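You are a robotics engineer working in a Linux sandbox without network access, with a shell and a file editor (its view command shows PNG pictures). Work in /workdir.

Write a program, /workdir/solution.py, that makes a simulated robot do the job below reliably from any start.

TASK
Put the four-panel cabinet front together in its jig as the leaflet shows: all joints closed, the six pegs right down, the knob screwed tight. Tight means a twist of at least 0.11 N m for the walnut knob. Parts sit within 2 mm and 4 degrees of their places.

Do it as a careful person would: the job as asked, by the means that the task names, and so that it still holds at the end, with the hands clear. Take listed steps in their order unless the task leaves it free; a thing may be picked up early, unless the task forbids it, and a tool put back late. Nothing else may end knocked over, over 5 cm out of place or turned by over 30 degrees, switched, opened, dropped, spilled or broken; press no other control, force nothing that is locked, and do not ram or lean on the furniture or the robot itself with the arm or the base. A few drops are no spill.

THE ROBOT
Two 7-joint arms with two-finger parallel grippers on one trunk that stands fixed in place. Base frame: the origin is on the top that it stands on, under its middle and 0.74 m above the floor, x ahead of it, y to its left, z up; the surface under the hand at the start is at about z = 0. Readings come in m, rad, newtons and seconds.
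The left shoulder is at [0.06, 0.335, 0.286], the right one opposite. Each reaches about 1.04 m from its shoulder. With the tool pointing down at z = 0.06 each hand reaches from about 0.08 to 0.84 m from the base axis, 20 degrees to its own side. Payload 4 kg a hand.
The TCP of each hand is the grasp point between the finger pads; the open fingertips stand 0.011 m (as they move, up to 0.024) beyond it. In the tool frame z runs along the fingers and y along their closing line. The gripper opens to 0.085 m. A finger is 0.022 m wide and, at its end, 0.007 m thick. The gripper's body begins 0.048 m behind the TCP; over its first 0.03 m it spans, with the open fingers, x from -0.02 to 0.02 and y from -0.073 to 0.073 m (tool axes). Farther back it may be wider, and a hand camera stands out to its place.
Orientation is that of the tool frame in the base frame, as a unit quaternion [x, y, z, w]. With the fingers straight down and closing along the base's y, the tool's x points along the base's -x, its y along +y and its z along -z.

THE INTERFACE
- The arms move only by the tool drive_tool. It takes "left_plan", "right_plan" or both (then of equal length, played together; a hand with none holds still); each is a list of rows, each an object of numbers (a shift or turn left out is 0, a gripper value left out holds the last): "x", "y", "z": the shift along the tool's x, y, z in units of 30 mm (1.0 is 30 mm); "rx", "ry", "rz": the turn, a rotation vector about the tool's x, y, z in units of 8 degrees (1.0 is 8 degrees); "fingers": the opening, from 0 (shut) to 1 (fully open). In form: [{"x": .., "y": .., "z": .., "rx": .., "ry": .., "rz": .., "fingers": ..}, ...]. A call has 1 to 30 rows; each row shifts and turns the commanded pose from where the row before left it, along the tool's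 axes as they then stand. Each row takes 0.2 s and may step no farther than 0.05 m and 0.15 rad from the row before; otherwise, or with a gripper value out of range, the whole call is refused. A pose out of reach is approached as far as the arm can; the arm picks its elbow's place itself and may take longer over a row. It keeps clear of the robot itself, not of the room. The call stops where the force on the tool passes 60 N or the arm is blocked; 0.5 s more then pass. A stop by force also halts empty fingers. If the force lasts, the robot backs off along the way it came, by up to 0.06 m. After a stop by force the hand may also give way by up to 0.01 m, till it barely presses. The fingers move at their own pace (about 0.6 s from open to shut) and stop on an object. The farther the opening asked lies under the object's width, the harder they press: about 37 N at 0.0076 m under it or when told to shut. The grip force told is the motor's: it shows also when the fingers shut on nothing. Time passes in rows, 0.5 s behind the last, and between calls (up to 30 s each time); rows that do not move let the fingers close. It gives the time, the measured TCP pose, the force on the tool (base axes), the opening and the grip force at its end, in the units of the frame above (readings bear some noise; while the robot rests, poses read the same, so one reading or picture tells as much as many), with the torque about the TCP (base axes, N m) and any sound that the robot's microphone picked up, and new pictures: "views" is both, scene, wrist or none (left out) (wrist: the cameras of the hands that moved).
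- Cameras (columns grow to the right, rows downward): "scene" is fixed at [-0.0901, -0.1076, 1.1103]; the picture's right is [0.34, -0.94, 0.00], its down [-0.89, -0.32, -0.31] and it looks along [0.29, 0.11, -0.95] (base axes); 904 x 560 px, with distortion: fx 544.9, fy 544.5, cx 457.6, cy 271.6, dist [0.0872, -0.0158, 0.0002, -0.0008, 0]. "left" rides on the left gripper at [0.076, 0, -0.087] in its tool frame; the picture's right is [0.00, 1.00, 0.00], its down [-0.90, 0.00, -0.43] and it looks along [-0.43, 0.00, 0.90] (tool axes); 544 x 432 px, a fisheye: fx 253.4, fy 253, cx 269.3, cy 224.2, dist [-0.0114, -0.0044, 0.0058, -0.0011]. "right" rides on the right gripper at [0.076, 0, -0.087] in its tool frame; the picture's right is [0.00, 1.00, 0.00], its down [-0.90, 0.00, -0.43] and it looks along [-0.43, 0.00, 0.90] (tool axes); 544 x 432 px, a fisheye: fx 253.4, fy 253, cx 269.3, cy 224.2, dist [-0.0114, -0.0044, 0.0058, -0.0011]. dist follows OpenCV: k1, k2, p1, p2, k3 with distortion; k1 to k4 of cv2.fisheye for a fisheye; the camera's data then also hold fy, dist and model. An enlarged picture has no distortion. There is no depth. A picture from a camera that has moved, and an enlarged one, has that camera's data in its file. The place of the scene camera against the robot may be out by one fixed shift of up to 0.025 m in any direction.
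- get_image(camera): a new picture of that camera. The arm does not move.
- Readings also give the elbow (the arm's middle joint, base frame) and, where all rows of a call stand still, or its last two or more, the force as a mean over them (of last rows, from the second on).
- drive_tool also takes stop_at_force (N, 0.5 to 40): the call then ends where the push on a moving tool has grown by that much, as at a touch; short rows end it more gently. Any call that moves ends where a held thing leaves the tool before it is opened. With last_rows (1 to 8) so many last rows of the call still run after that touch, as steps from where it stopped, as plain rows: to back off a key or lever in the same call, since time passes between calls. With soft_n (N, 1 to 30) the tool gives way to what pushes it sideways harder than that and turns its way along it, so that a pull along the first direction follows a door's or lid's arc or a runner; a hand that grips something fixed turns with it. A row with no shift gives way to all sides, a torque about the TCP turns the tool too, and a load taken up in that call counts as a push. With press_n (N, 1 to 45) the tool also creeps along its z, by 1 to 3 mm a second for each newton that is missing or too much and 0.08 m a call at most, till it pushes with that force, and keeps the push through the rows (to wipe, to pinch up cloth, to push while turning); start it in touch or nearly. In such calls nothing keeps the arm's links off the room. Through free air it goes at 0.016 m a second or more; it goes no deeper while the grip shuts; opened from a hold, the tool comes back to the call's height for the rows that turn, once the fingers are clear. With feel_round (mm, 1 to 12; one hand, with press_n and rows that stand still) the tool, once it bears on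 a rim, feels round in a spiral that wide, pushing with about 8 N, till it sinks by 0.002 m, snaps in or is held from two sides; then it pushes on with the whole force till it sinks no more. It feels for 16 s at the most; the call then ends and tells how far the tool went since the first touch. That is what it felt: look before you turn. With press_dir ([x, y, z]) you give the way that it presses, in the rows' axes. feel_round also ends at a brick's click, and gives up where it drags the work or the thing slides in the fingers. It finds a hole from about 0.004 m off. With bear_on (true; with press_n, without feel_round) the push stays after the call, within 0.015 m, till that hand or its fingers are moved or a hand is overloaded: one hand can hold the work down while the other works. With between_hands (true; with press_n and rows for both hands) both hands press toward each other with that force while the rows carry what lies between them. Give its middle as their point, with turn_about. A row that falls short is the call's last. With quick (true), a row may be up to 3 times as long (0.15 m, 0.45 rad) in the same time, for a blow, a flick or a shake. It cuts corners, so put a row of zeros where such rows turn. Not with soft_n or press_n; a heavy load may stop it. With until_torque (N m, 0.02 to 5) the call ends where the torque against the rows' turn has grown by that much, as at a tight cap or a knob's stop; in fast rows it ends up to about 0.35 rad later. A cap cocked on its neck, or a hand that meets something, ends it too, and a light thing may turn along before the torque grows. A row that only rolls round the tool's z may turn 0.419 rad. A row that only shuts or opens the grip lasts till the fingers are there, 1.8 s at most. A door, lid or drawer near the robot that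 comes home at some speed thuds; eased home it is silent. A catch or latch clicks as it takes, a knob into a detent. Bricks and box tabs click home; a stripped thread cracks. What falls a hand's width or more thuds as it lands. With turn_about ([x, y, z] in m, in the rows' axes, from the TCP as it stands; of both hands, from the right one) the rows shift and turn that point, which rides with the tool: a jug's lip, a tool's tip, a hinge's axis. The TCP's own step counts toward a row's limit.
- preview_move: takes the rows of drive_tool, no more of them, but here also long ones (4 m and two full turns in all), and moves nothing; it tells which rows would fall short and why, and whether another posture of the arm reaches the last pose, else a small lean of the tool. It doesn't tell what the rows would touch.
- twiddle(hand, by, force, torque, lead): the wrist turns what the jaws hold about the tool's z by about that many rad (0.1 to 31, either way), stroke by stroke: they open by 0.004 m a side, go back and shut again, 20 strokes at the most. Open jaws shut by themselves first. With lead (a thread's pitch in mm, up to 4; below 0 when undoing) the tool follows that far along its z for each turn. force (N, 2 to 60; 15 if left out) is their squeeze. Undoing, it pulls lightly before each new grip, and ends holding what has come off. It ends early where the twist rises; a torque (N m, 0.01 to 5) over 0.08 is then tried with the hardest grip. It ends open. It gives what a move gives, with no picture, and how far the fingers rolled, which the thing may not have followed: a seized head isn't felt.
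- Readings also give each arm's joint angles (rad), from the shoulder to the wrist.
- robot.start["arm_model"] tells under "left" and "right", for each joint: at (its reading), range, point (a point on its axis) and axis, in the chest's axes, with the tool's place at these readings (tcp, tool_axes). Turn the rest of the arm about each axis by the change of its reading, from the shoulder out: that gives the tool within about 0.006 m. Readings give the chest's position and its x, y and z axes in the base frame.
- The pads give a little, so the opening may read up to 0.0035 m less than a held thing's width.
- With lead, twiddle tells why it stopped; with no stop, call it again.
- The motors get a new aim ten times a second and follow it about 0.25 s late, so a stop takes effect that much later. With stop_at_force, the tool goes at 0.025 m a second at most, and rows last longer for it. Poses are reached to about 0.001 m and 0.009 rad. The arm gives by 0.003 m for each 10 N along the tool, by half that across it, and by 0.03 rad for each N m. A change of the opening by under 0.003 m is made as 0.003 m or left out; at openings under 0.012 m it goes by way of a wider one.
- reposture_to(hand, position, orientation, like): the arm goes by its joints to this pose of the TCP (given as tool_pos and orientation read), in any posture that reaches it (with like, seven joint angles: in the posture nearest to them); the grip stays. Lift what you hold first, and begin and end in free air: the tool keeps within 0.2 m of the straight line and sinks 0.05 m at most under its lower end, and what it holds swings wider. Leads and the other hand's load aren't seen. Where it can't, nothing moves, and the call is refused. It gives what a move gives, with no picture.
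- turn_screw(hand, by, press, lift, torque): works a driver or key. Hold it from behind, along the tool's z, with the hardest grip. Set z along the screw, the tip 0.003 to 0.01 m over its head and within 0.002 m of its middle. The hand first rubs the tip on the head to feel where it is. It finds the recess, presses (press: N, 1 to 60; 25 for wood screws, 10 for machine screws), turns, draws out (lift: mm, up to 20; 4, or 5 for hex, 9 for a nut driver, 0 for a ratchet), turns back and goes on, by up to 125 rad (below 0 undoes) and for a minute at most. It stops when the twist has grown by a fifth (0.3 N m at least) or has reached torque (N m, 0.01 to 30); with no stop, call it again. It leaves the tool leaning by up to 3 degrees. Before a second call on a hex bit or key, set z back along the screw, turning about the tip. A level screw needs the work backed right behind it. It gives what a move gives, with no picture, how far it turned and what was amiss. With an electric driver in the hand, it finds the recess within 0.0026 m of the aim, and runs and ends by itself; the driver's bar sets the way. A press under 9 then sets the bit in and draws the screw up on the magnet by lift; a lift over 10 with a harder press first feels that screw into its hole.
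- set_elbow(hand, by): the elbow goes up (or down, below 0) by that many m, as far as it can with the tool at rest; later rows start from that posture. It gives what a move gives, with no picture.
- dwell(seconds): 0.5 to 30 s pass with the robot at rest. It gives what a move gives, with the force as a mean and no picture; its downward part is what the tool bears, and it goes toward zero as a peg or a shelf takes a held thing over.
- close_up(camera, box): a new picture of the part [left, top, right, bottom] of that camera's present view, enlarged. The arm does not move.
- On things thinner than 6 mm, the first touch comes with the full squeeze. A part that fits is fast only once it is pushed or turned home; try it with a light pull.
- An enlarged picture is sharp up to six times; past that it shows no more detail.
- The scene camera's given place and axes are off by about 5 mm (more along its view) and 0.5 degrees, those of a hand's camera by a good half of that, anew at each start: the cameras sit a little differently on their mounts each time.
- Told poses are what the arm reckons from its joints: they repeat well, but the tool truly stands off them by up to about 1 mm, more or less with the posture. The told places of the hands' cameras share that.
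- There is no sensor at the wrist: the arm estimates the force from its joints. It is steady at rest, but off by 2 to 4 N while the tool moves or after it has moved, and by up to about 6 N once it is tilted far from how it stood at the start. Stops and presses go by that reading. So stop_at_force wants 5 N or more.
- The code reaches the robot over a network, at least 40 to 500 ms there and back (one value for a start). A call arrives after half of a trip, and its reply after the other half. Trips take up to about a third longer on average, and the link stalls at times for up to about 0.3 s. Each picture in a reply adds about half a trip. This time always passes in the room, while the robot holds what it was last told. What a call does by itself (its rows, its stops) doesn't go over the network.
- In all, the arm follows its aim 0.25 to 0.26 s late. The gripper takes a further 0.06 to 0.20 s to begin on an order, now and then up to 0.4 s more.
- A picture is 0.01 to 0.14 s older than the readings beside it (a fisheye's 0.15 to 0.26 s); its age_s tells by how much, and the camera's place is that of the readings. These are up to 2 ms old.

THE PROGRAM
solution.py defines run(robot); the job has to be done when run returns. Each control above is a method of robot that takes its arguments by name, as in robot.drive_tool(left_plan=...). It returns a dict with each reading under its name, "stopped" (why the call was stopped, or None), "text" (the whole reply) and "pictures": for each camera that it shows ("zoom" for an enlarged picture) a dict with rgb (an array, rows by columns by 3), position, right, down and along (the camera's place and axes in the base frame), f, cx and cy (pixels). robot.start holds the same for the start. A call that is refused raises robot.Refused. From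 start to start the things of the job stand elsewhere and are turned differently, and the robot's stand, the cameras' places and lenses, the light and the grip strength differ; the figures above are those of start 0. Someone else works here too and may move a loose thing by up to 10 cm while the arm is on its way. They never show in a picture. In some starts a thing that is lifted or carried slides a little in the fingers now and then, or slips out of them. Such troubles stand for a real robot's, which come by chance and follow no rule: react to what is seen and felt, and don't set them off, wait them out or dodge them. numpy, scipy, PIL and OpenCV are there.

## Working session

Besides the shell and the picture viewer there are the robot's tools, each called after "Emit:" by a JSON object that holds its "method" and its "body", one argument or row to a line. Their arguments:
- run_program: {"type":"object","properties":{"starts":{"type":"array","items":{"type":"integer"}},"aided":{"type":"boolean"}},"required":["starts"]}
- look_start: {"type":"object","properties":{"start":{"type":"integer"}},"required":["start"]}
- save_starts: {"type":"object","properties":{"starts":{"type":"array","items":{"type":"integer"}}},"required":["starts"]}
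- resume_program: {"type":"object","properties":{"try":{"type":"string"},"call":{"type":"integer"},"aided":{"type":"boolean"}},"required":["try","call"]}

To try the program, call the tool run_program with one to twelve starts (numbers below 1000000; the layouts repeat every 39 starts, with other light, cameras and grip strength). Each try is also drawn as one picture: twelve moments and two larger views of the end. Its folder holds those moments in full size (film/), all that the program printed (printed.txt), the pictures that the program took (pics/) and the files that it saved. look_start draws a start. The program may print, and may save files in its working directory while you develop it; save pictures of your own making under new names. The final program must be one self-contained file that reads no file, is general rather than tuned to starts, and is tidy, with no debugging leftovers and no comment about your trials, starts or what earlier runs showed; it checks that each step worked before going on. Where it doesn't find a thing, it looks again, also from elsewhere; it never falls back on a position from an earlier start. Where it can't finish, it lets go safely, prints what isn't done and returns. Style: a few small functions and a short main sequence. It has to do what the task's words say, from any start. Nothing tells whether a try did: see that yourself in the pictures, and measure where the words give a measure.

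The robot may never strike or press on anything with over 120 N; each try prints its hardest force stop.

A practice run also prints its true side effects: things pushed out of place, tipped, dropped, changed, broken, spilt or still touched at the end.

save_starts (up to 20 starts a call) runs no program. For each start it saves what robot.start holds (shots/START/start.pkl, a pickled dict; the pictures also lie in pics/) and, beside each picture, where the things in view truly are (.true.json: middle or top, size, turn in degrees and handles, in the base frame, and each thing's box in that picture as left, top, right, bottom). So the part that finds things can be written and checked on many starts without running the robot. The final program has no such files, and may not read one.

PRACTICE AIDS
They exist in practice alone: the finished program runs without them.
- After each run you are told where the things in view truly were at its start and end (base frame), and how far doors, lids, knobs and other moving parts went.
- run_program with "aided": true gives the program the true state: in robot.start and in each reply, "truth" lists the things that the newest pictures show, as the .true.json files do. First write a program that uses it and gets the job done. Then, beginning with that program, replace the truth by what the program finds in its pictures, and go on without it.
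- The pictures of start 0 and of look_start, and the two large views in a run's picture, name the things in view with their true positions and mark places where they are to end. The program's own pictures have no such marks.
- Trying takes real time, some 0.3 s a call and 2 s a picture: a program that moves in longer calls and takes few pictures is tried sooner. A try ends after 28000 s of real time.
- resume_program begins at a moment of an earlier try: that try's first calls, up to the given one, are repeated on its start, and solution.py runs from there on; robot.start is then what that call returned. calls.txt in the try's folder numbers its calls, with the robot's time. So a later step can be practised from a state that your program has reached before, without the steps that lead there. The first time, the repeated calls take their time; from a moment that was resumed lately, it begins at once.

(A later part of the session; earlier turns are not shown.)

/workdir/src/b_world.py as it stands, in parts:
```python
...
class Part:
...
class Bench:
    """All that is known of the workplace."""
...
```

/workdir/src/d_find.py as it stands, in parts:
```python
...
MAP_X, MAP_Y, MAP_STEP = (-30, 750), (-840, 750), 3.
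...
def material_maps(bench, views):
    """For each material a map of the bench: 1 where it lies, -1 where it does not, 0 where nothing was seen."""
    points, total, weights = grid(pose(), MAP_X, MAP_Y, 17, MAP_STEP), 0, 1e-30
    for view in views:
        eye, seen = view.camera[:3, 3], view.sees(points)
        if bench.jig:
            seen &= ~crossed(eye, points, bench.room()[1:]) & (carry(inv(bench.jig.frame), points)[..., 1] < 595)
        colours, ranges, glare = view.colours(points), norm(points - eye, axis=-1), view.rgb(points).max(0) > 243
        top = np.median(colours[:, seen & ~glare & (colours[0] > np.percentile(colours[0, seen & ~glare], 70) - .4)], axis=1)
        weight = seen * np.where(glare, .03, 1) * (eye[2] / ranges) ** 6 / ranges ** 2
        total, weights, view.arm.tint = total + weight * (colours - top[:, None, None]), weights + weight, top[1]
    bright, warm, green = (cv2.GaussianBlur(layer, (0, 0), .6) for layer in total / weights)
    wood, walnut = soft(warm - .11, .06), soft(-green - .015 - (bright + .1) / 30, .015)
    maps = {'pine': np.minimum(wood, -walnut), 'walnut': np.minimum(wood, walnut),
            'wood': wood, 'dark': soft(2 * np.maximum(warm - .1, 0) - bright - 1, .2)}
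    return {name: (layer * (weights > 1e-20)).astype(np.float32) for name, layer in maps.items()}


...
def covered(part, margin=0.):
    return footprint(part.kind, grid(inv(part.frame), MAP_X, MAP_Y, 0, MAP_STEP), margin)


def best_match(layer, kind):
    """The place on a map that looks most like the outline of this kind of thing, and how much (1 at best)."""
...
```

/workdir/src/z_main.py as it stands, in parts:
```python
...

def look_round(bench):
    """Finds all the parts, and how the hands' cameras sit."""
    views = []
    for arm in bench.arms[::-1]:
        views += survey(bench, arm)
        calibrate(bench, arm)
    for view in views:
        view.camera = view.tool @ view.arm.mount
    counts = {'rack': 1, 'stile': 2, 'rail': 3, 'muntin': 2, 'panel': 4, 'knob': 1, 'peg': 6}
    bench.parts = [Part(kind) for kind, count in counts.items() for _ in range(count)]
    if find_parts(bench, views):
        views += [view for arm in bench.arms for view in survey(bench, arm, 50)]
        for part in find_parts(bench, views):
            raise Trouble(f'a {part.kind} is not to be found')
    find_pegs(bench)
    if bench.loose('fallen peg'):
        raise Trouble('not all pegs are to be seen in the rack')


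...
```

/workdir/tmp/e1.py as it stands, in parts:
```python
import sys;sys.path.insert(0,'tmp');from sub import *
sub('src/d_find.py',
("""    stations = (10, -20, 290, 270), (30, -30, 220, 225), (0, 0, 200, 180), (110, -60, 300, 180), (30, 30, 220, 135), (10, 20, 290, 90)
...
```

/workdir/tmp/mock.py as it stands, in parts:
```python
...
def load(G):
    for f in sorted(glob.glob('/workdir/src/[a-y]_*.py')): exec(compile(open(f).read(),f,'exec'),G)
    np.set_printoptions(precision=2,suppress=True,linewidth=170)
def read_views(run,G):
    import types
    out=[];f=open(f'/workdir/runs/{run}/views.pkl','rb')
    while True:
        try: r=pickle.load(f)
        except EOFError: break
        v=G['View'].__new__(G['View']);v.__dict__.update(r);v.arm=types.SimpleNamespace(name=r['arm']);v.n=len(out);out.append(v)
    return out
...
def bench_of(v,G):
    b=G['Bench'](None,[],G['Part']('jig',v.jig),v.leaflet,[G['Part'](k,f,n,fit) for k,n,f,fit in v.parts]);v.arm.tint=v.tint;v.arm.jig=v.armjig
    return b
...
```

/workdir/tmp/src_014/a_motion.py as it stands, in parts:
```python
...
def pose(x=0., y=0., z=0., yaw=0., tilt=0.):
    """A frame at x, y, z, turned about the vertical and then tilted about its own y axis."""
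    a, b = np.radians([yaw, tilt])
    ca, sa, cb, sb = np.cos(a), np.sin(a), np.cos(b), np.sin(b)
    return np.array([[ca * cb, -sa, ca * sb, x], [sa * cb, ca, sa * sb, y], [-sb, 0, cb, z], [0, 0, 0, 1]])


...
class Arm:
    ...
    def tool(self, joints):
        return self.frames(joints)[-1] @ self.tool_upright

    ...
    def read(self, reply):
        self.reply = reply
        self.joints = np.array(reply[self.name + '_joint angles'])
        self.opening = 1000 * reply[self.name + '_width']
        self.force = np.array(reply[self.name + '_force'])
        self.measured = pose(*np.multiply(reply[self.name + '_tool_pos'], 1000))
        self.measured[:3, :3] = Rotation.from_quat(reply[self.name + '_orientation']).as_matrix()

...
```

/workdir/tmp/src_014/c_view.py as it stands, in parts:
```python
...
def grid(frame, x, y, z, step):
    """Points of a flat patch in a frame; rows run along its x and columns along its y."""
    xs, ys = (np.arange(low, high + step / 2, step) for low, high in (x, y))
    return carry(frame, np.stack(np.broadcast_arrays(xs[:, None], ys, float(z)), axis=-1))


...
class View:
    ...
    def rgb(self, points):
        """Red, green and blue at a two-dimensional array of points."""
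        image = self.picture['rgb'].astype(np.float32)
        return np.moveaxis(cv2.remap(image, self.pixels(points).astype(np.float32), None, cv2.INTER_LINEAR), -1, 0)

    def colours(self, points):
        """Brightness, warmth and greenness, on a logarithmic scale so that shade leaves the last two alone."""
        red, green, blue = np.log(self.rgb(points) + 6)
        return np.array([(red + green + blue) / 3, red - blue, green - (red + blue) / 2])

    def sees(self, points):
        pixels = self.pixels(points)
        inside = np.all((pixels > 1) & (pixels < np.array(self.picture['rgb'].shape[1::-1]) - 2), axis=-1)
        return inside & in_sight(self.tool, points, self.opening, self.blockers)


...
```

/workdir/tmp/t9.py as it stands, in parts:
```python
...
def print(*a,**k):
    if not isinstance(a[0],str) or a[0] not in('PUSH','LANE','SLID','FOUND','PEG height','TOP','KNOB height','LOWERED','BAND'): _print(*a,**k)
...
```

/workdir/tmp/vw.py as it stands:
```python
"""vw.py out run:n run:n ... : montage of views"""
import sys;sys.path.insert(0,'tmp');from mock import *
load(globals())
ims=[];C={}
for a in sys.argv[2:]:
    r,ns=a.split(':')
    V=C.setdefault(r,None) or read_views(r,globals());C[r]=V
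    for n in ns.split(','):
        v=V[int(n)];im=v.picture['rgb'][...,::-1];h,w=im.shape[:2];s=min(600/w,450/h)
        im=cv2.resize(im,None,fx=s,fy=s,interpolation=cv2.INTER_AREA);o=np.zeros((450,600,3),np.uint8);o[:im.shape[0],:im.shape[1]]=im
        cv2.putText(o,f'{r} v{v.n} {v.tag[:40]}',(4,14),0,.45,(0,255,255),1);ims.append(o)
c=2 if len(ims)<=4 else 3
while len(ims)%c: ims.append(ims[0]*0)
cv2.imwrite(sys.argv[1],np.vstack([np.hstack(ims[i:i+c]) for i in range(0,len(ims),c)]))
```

View /workdir/tmp/a.jpg

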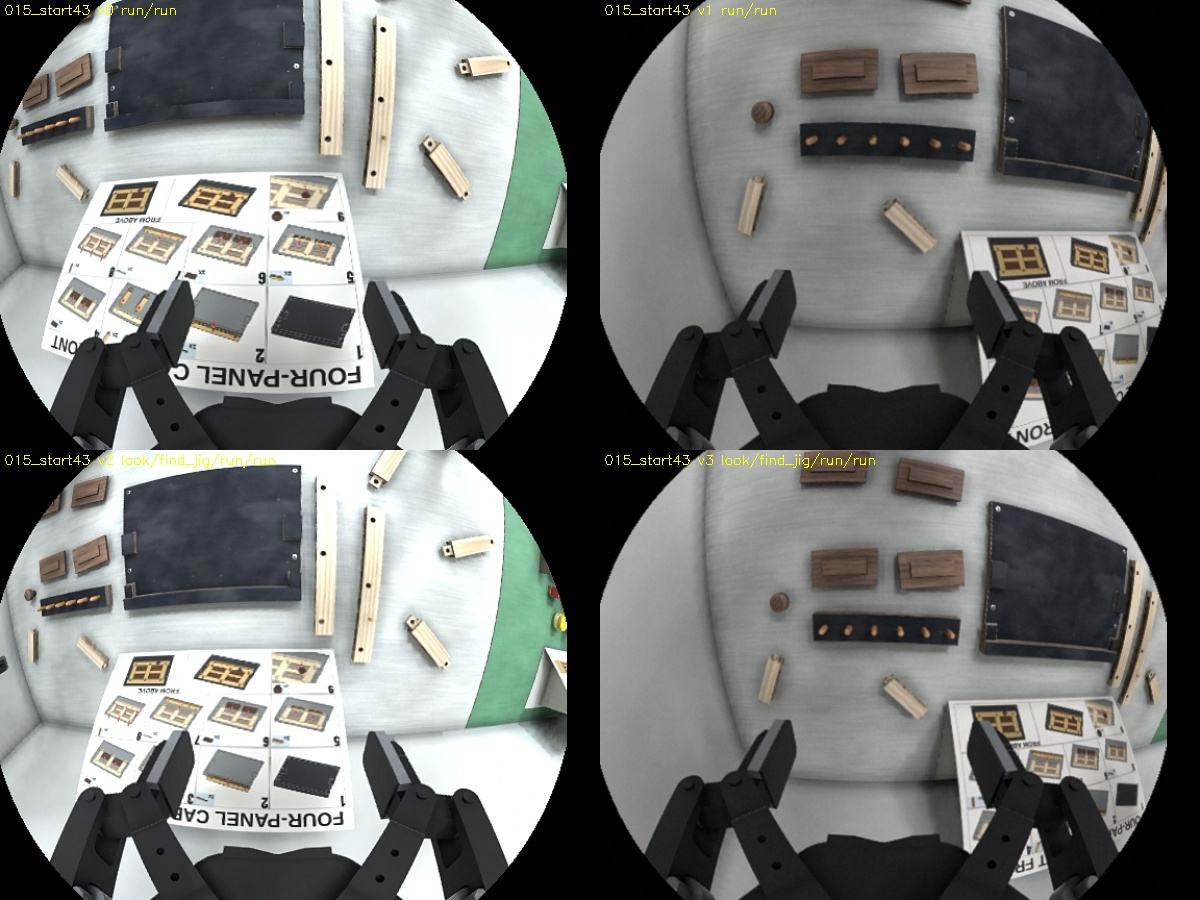

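```bash
cd /workdir && cat > tmp/t24.py <<'EOF'
import sys,types;sys.path.insert(0,'tmp');from mock import *
load(globals())
J=pickle.load(open('tmp/jigs.pkl','rb'))
def stats(v,jig):
    points=grid(pose(),MAP_X,MAP_Y,17,MAP_STEP);seen=v.sees(points);c=v.colours(points);glare=v.rgb(points).max(0)>243
    top=np.median(c[:,seen&~glare&(c[0]>np.percentile(c[0,seen&~glare],70)-.4)],axis=1)
    m=covered(Part('jig',jig),-20)&seen
    if m.sum()<500: return None
    return np.percentile(c[0,m]-top[0],[5,50,95]),np.median(c[1,m]-top[1]).round(2),np.exp(top[0]).round()
R=[]
for d in sorted(glob.glob('runs/01[345]_start*')):
    s=int(d.split('start')[1]);V=read_views(d[5:],globals())[:2]
    r=[stats(v,J[s%39]) for v in V];r=[x for x in r if x]
    b=Bench(None,[]);sc=best_match(material_maps(b,V)['dark'],'jig')[0]
    R.append((sc,d,r))
for sc,d,r in sorted(R,key=lambda r:r[0])[:14]: print(round(sc,2),d,r)
EOF
python3 tmp/t24.py 2>&1 | sed 's/array//g;s/np.float..//g;s/, dtype=float32//g'
```

```text
0.42 runs/015_start43 [(([-1.28, -1.07, -0.84]), (-0.16), (192.0)), (([-1.3 , -1.07, -0.78]), (-0.16), (146.0))]
0.48 runs/015_start53 [(([-1.42, -1.14, -0.88]), (-0.18), (154.0)), (([-1.32, -1.03, -0.77]), (-0.17), (160.0))]
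0.56 runs/015_start59 [(([-1.43, -1.2 , -0.99]), (-0.18), (180.0)), (([-1.31, -1.09, -0.85]), (-0.18), (166.0))]
0.59 runs/014_start1 [(([-1.52, -1.25, -1.02]), (-0.18), (165.0)), (([-1.42, -1.11, -0.84]), (-0.18), (160.0))]
0.61 runs/014_start2 [(([-1.38, -1.13, -0.88]), (-0.18), (188.0)), (([-1.3 , -1.08, -0.8 ]), (-0.19), (178.0))]
0.64 runs/013_start30 [(([-1.52, -1.31, -1.05]), (-0.2), (199.0)), (([-1.28, -1.02, -0.78]), (-0.18), (183.0))]
0.67 runs/013_start24 [(([-1.37, -1.16, -0.89]), (-0.18), (168.0)), (([-1.16, -0.94, -0.71]), (-0.18), (185.0))]
0.67 runs/014_start24 [(([-1.37, -1.16, -0.89]), (-0.18), (168.0)), (([-1.16, -0.94, -0.71]), (-0.18), (185.0))]
0.68 runs/013_start22 [(([-1.32, -1.13, -0.86]), (-0.17), (173.0)), (([-1.27, -1.07, -0.82]), (-0.18), (144.0))]
0.69 runs/013_start18 [(([-1.45, -1.19, -0.92]), (-0.16), (142.0)), (([-1.33, -1.07, -0.82]), (-0.16), (172.0))]
0.71 runs/014_start23 [(([-1.4 , -1.16, -0.93]), (-0.16), (153.0)), (([-1.3 , -1.05, -0.78]), (-0.16), (143.0))]
0.72 runs/015_start65 [(([-1.54, -1.26, -1.06]), (-0.17), (161.0)), (([-1.37, -1.12, -0.89]), (-0.17), (157.0))]
0.72 runs/014_start49 [(([-1.47, -1.22, -0.92]), (-0.16), (149.0)), (([-1.32, -1.04, -0.79]), (-0.16), (131.0))]
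0.73 runs/014_start3 [(([-1.52, -1.25, -1.01]), (-0.17), (161.0)), (([-1.41, -1.1 , -0.76]), (-0.17), (157.0))]
```

```bash
cd /workdir && cat > tmp/t25.py <<'EOF'
import sys,types,inspect;sys.path.insert(0,'tmp');from mock import *
load(globals())
src=open('src/d_find.py').read()
D=[]
for d in sorted(glob.glob('runs/01[345]_start*')):
    V=read_views(d[5:],globals());S=[v for v in V if 'survey' in v.tag and 'look_round' in v.tag][:6]
    last=next((v for v in V if v.parts and v.parts[0][2] is not None),None)
    for v in S:
        c=[w for w in V if w.arm.name==v.arm.name][-1];v.camera=v.tool@inv(c.tool)@c.camera
    D.append((d,V[:2],S,last))
for expr in sys.argv[1:]:
    exec(src.replace('2 * np.maximum(warm - .1, 0) - bright - 1',expr),globals())
    js=[];rs=[];r2=[]
    for d,V,S,last in D:
        sc,f=best_match(material_maps(Bench(None,[]),V)['dark'],'jig');js.append(sc)
        if last:
            if norm((f-last.jig)[:2,3])>12: print('  jig off',d,(f-last.jig)[:2,3])
            b=bench_of(last,globals());m=material_maps(b,S)['dark'];m[covered(b.jig,5)]=-1
            sc,f=best_match(m,'rack');rs.append(sc)
            if norm((f-b.parts[0].frame)[:2,3])>5: print('  rack off',d,(f-b.parts[0].frame)[:2,3])
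            m[covered(Part('rack',f),5)]=-1;r2.append(best_match(m,'rack')[0])
    print(expr,'jig',np.sort(js)[:5],'rack',np.sort(rs)[:4],'second',np.sort(r2)[-4:],flush=True)
EOF
python3 tmp/t25.py "2 * np.maximum(warm - .1, 0) - bright - 1" "2 * np.maximum(warm - .1, 0) - bright - .75" & python3 tmp/t25.py "2 * np.maximum(warm - .1, 0) - bright - .6" "2 * np.maximum(warm - .1, 0) - np.minimum(warm,0) - bright - .85"; wait
```

```text
  jig off runs/014_start1 [13.77 -1.25]
  jig off runs/015_start40 [12.67  3.93]
  jig off runs/015_start53 [24.87 -5.46]
2 * np.maximum(warm - .1, 0) - bright - 1 jig [0.42 0.48 0.56 0.59 0.61] rack [0.76 0.8  0.82 0.82] second [0.56 0.58 0.58 0.66]
  rack off runs/013_start10 [12. -3.]
  rack off runs/013_start18 [-6.  0.]
  rack off runs/013_start22 [-6.  0.]
  rack off runs/013_start36 [-123. -102.]
  rack off runs/013_start7 [-12.  -9.]
  jig off runs/014_start1 [16.77 -4.25]
  rack off runs/014_start1 [ 0. -9.]
  rack off runs/014_start49 [12. -3.]
  rack off runs/014_start57 [-153.  456.]
  rack off runs/014_start6 [-117.    3.]
  rack off runs/014_start75 [-126.  -99.]
  jig off runs/015_start40 [12.67 -2.07]
  rack off runs/015_start50 [ 0. -9.]
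  jig off runs/015_start53 [15.87 -8.46]
  rack off runs/015_start56 [12. -6.]
  jig off runs/015_start65 [12.04 -7.8 ]
2 * np.maximum(warm - .1, 0) - bright - .6 jig [0.58 0.66 0.68 0.68 0.69] rack [0.47 0.49 0.49 0.5 ] second [0.54 0.54 0.57 0.6 ]
  rack off runs/013_start36 [-123.  -99.]
  jig off runs/014_start1 [13.77 -1.25]
  jig off runs/015_start40 [12.67  3.93]
  jig off runs/015_start53 [12.87 -5.46]
2 * np.maximum(warm - .1, 0) - bright - .75 jig [0.64 0.69 0.69 0.7  0.75] rack [0.55 0.57 0.57 0.59] second [0.6  0.63 0.64 0.67]
  jig off runs/014_start1 [13.77 -1.25]
  jig off runs/015_start40 [12.67  3.93]
2 * np.maximum(warm - .1, 0) - np.minimum(warm,0) - bright - .85 jig [0.66 0.69 0.71 0.72 0.79] rack [0.66 0.69 0.7  0.7 ] second [0.61 0.63 0.65 0.65]
```

```bash
cd /workdir && python3 tmp/t25.py "np.minimum(-bright - .8, (.08 - warm) * 2)" "np.minimum(-bright - .7, (.15 - warm) * 2)" & python3 tmp/t25.py "np.where(warm > .1, 0, -bright - .8)" "np.where(warm > .1, 0, -bright - np.minimum(warm,0) - .9)"; wait
```

```text
  rack off runs/013_start36 [ 0. -6.]
  jig off runs/014_start1 [46.77 -4.25]
  rack off runs/015_start56 [-6. -3.]
np.where(warm > .1, 0, -bright - .8) jig [0.6  0.67 0.68 0.69 0.76] rack [0.51 0.51 0.52 0.55] second [0.46 0.46 0.47 0.47]
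  rack off runs/013_start10 [-6. -3.]
  rack off runs/013_start18 [-6.  0.]
  rack off runs/013_start22 [-6.  0.]
  rack off runs/013_start36 [-6. -3.]
  jig off runs/014_start1 [13.77 -1.25]
  rack off runs/014_start49 [-6. -3.]
  rack off runs/014_start57 [-6.  0.]
  rack off runs/015_start50 [ 0. -6.]
  rack off runs/015_start56 [-6. -6.]
np.minimum(-bright - .8, (.08 - warm) * 2) jig [0.65 0.67 0.68 0.69 0.77] rack [0.41 0.47 0.47 0.49] second [0.26 0.26 0.26 0.26]
  rack off runs/013_start18 [-6.  0.]
  rack off runs/013_start22 [-6.  0.]
  rack off runs/013_start36 [ 0. -9.]
  jig off runs/014_start1 [13.77 -1.25]
  rack off runs/014_start57 [-6.  0.]
  rack off runs/014_start75 [ 3. -6.]
  jig off runs/015_start40 [12.67  0.93]
  rack off runs/015_start50 [ 0. -6.]
  jig off runs/015_start53 [12.87 -8.46]
  rack off runs/015_start56 [-6. -6.]
np.minimum(-bright - .7, (.15 - warm) * 2) jig [0.63 0.7  0.7  0.71 0.72] rack [0.42 0.42 0.43 0.47] second [0.35 0.36 0.37 0.39]
  jig off runs/014_start1 [43.77 -1.25]
np.where(warm > .1, 0, -bright - np.minimum(warm,0) - .9) jig [0.61 0.68 0.7  0.71 0.76] rack [0.57 0.6  0.61 0.62] second [0.46 0.46 0.46 0.47]
```

```bash
cd /workdir && cat > tmp/t25.py <<'EOF'
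import sys,types,inspect;sys.path.insert(0,'tmp');from mock import *
load(globals())
src=open('src/d_find.py').read()
D=[]
for d in sorted(glob.glob('runs/01[345]_start*')):
    V=read_views(d[5:],globals());S=[v for v in V if 'survey' in v.tag and 'look_round' in v.tag][:6]
    last=next((v for v in V if v.parts and v.parts[0][2] is not None),None)
    D.append((d,V[:2],S,last))
for expr in sys.argv[1:]:
    exec(src.replace('2 * np.maximum(warm - .1, 0) - bright - 1',expr),globals())
    js=[];rs=[];r2=[];e0=[];e1=[];j1=[]
    for d,V,S,last in D:
        sc,f=best_match(material_maps(Bench(None,[]),V)['dark'],'jig');js.append(sc)
        if last:
            e0.append(norm((f-last.jig)[:2,3]));b=bench_of(last,globals())
            sc,f=best_match(material_maps(b,S[:3])['dark'],'jig');e1.append(norm((f-last.jig)[:2,3]));j1.append(sc)
            m=material_maps(b,S)['dark'];m[covered(b.jig,5)]=-1
            for p in b.parts:
                if p.kind in('stile','rail','muntin','panel'): m[covered(p,5)]=-1
            sc,f=best_match(m,'rack');rs.append(sc)
            if norm((f-b.parts[0].frame)[:2,3])>7: print('  rack off',d,(f-b.parts[0].frame)[:2,3])
            m[covered(Part('rack',f),5)]=-1;r2.append(best_match(m,'rack')[0])
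    print(expr,'\n jig',np.sort(js)[:3],np.sort(e0)[-3:],'again',np.sort(j1)[:3],np.sort(e1)[-3:],'rack',np.sort(rs)[:4],'second',np.sort(r2)[-4:],flush=True)
EOF
python3 tmp/t25.py "2 * np.maximum(warm - .1, 0) - np.minimum(warm,0) - bright - .9" &  python3 tmp/t25.py "2 * np.maximum(warm - .1, 0) - np.minimum(warm,0) - bright - 1" ; wait
```

```text
2 * np.maximum(warm - .1, 0) - np.minimum(warm,0) - bright - 1 
 jig [0.63 0.65 0.65] [10.23 13.26 13.82] again [0.8  0.81 0.82] [ 8.28  8.37 11.13] rack [0.77 0.78 0.81 0.82] second [0.26 0.26 0.26 0.27]
2 * np.maximum(warm - .1, 0) - np.minimum(warm,0) - bright - .9 
 jig [0.66 0.68 0.7 ] [11.28 13.26 13.82] again [0.76 0.78 0.8 ] [ 8.28 10.47 11.13] rack [0.7  0.71 0.74 0.75] second [0.26 0.27 0.27 0.27]
```

```bash
cd /workdir && for s in 50 53 56 68; do echo == $s; sed -n '/^PROVOKED lean rail/,/^TEST test_lean muntin/p' runs/015_start$s/printed.txt | grep "VIEW\|MEASURE\|feel" | cut -c1-190 | sed 's/look\/.*//;s/ \+/ /g' | head -24; done
```

```text
== 50
 VIEW 34 call 85 
 VIEW 35 call 87 
 MEASURE v35 rail False moved [0. 0.] 0.0 jig [ 88.14 -170.41] 84.0 | double-grooved rail off [-2. 2.] -178.0 z [-0.004, 0.052] tilt 21
 MEASURE v35 fallen rail False moved [0. 0.] 0.0 jig [ 88.14 -170.41] 84.0 | double-grooved rail off [-2. 2.] -88.0 z [-0.004, 0.052] tilt 21
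== 53
 VIEW 35 call 97 
 VIEW 36 call 99 
 MEASURE v36 rail False moved [0. 0.] 0.0 jig [ 105.63 -179.6 ] 135.9 | end rail off [1. 3.] -179.0 z [0.01, 0.047] tilt 12
 MEASURE v36 fallen rail False moved [0. 0.] 0.0 jig [ 105.63 -179.6 ] 135.9 | end rail off [1. 3.] -89.0 z [0.01, 0.047] tilt 12
== 56
 VIEW 34 call 85 
 VIEW 35 call 87 
 MEASURE v35 rail False moved [0. 0.] 0.0 jig [ -34.97 -164.93] 72.1 | end rail off [0. 1.] -2.0 z [-0.004, 0.045] tilt 12
 MEASURE v35 fallen rail False moved [0. 0.] 0.0 jig [ -34.97 -164.93] 72.1 | end rail off [0. 1.] 88.0 z [-0.004, 0.045] tilt 12
 VIEW 36 call 89 
 MEASURE v36 rail False moved [0. 0.] 0.0 jig [ -34.97 -164.93] 72.1 | end rail off [0. 1.] -2.0 z [-0.004, 0.045] tilt 12
 91 156.7 l feel drag n23 to [276. -63. 38.6] err [ 0. -1.1 18.57] [-2. -4. -3.] dq 0.04 w 0.0 F [ 1.2 -1.1 2.8] stopped in row 21 (left hand): the force on the tool cha
 92 160.5 l feel drag n16 to [ 276. -134.1 54.2] err [ 0.6 0.6 -0. ] [-0. 0. 2.] dq 0.01 w 0.0 F [ 1.3 0.5 -0.8] 
 VIEW 37 call 95 
 VIEW 38 call 97 
 MEASURE v38 rail False moved [0. 0.] 0.0 jig [ -31.95 -173.92] 76.1 | end rail off [2. 2.] 2.0 z [-0.004, 0.042] tilt 10
 MEASURE v38 fallen rail False moved [0. 0.] 0.0 jig [ -31.95 -173.92] 76.1 | end rail off [2. 2.] 92.0 z [-0.004, 0.042] tilt 10
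 VIEW 39 call 99 
 MEASURE v39 rail False moved [0. 0.] 0.0 jig [ -31.95 -173.92] 76.1 | end rail off [2. 2.] 2.0 z [-0.004, 0.042] tilt 10
 101 173.8 l feel drag n23 to [279. -72. 38.6] err [ 0.3 -0.2 17.27] [-2. 1. 0.] dq 0.04 w 0.0 F [-0.4 0.5 2.7] stopped in row 21 (left hand): the force on the tool cha
 102 177.4 l feel drag n15 to [ 279.3 -142.2 52.9] err [-0.3 -0.4 -0.6] [0. 0. 0.] dq 0.01 w 0.0 F [-0.5 -0.4 0.8] 
 VIEW 40 call 105 
 VIEW 41 call 107 
 MEASURE v41 rail False moved [0. 0.] 0.0 jig [ -31.95 -173.92] 76.1 | end rail off [1. 4.] 2.0 z [-0.003, 0.041] tilt 10
 MEASURE v41 fallen rail False moved [0. 0.] 0.0 jig [ -31.95 -173.92] 76.1 | end rail off [1. 4.] 92.0 z [-0.003, 0.041] tilt 10
 VIEW 42 call 109 
 MEASURE v42 rail False moved [0. 0.] 0.0 jig [ -31.95 -173.92] 76.1 | end rail off [1. 4.] 2.0 z [-0.003, 0.041] tilt 10
 111 190.7 l feel drag n23 to [279. -72. 38.6] err [ 0.4 0.3 17.07] [ 4. -1. -3.] dq 0.05 w 0.0 F [1.6 0.8 2. ] stopped in row 21 (left hand): the force on the tool change
 112 194.5 l feel drag n16 to [ 279.4 -141.7 52.7] err [-0.4 -1.2 -0.2] [0. 0. 0.] dq 0.01 w 0.0 F [ 0.1 -0.8 1.8] 
== 68
 VIEW 34 call 86 
 VIEW 35 call 88 
 VIEW 36 call 90 
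 VIEW 37 call 92 
 VIEW 38 call 95 
 VIEW 39 call 97 
 VIEW 40 call 99 
 VIEW 41 call 102 
 VIEW 42 call 104 
 VIEW 43 call 106 
 VIEW 44 call 109 
 VIEW 45 call 111 
 VIEW 46 call 113 
```

```bash
cd /workdir && python3 tmp/vw.py tmp/a.jpg 015_start56:36,39,42 015_start50:34 015_start53:35 015_start68:34
```

```text
(no output)
```

View /workdir/tmp/a.jpg

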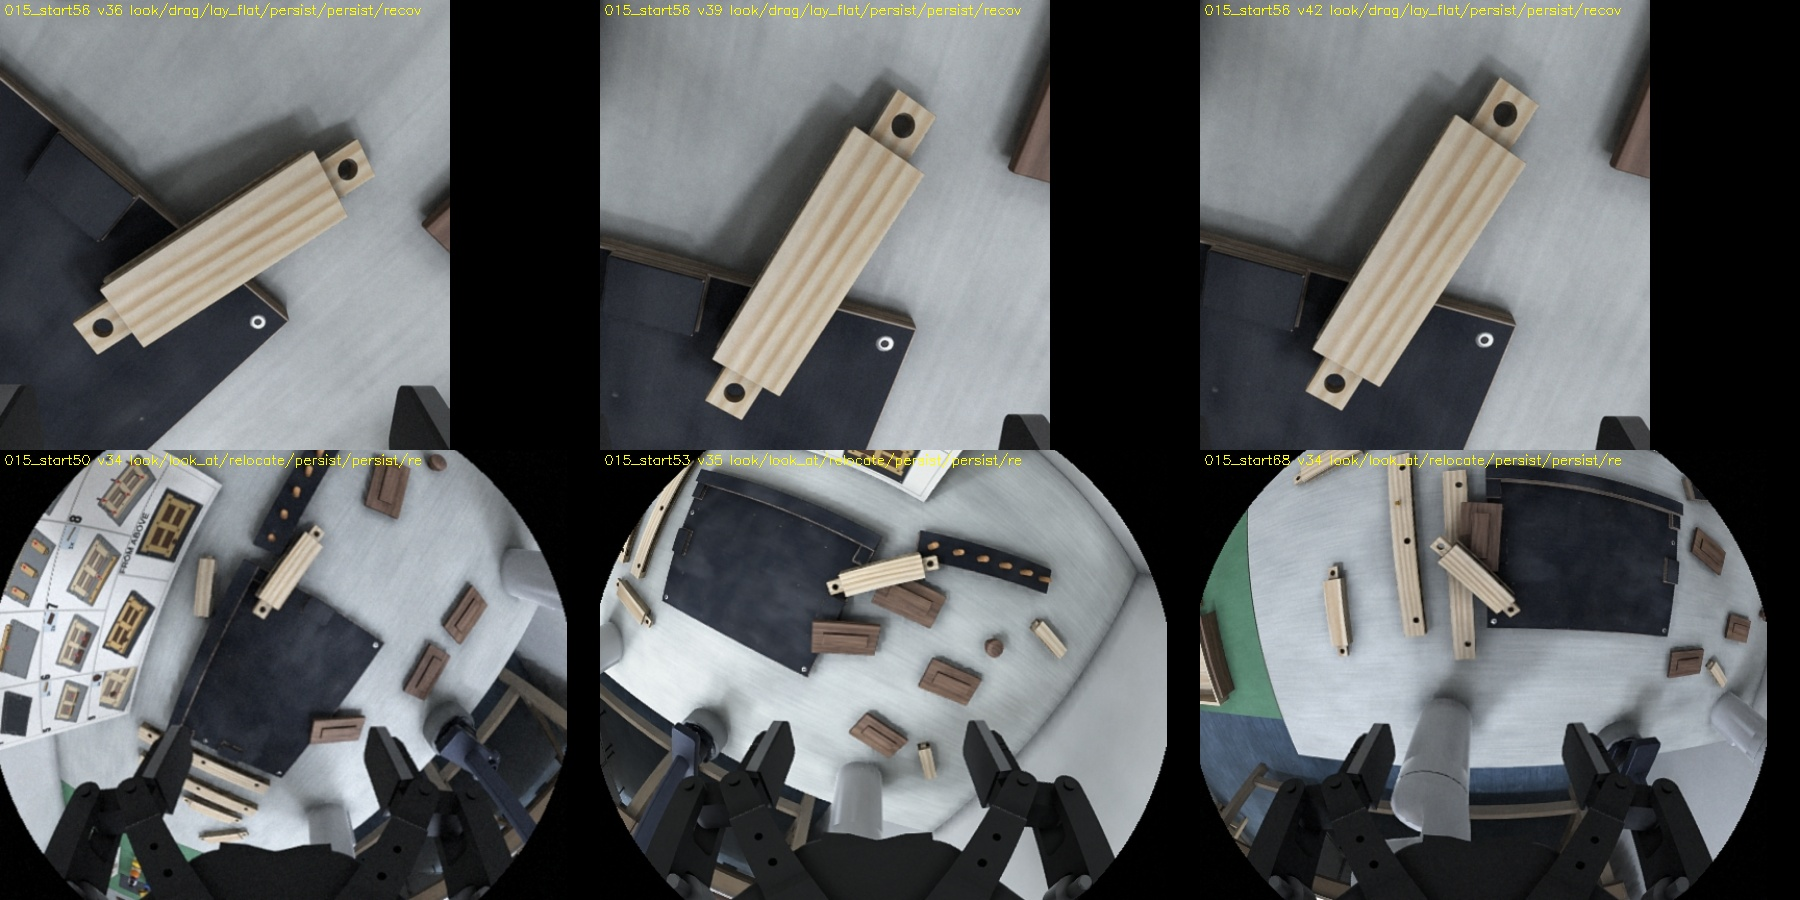

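```bash
cd /workdir && cat > tmp/t26.py <<'EOF'
import sys,re;sys.path.insert(0,'tmp');from mock import *
load(globals())
ims=[]
for d in sorted(glob.glob('runs/015_start*')):
    V=read_views(d[5:],globals())
    L=open(d+'/printed.txt').read()
    for v in V:
        if 'look_down_on/test_knob' in v.tag:
            ok=re.search(rf'MEASURE v{v.n} knob  (\w+)',L)[1]
            im=cv2.resize(v.picture['rgb'][...,::-1],(240,240));cv2.putText(im,f'{d[-2:]} v{v.n} {ok}',(2,14),0,.5,(0,255,255));ims.append(im)
    print(d[-2:],[ (m[0],m[1],m[2]) for m in re.findall(r'MEASURE v\d+ (fallen peg)  (\w+) .*(off .*)',L)], re.findall(r'DROPPED (\w+) (\d+)',L))
while len(ims)%6: ims.append(ims[0]*0)
cv2.imwrite('tmp/a.jpg',np.vstack([np.hstack(ims[i:i+6]) for i in range(0,len(ims),6)]))
EOF
python3 tmp/t26.py | sed "s/'//g;s/  */ /g"
```

```text
40 [(fallen peg, True, off [326.84 113.35] -97.1 z [0.0, 0.042] tilt 0)] [(peg, 14), (knob, 23), (knob, 4), (knob, 20)]
43 [] []
47 [(fallen peg, False, off [289. 117.] -84.0 z [0.0, 0.042] tilt 0)] [(peg, 1), (knob, 13)]
50 [(fallen peg, False, off [ -6. 180.] -178.0 z [0.008, 0.05] tilt 0)] [(peg, 21), (knob, 9), (knob, 24)]
53 [(fallen peg, False, off [ 46. -64.] -151.0 z [0.008, 0.05] tilt 0)] [(peg, 5), (knob, 12)]
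56 [(fallen peg, False, off [-29. 36.] -176.0 z [0.008, 0.05] tilt 0)] [(peg, 4), (knob, 5), (knob, 20)]
59 [(fallen peg, True, off [ 70.91 173.23] 146.1 z [0.008, 0.05] tilt 0)] [(peg, 22), (knob, 24)]
62 [] [(peg, 10), (knob, 15), (knob, 15)]
65 [] [(peg, 14), (knob, 2), (knob, 13)]
68 [(fallen peg, False, off [-23. 55.] 86.0 z [0.008, 0.05] tilt 0)] [(peg, 11), (knob, 18), (knob, 0)]
```

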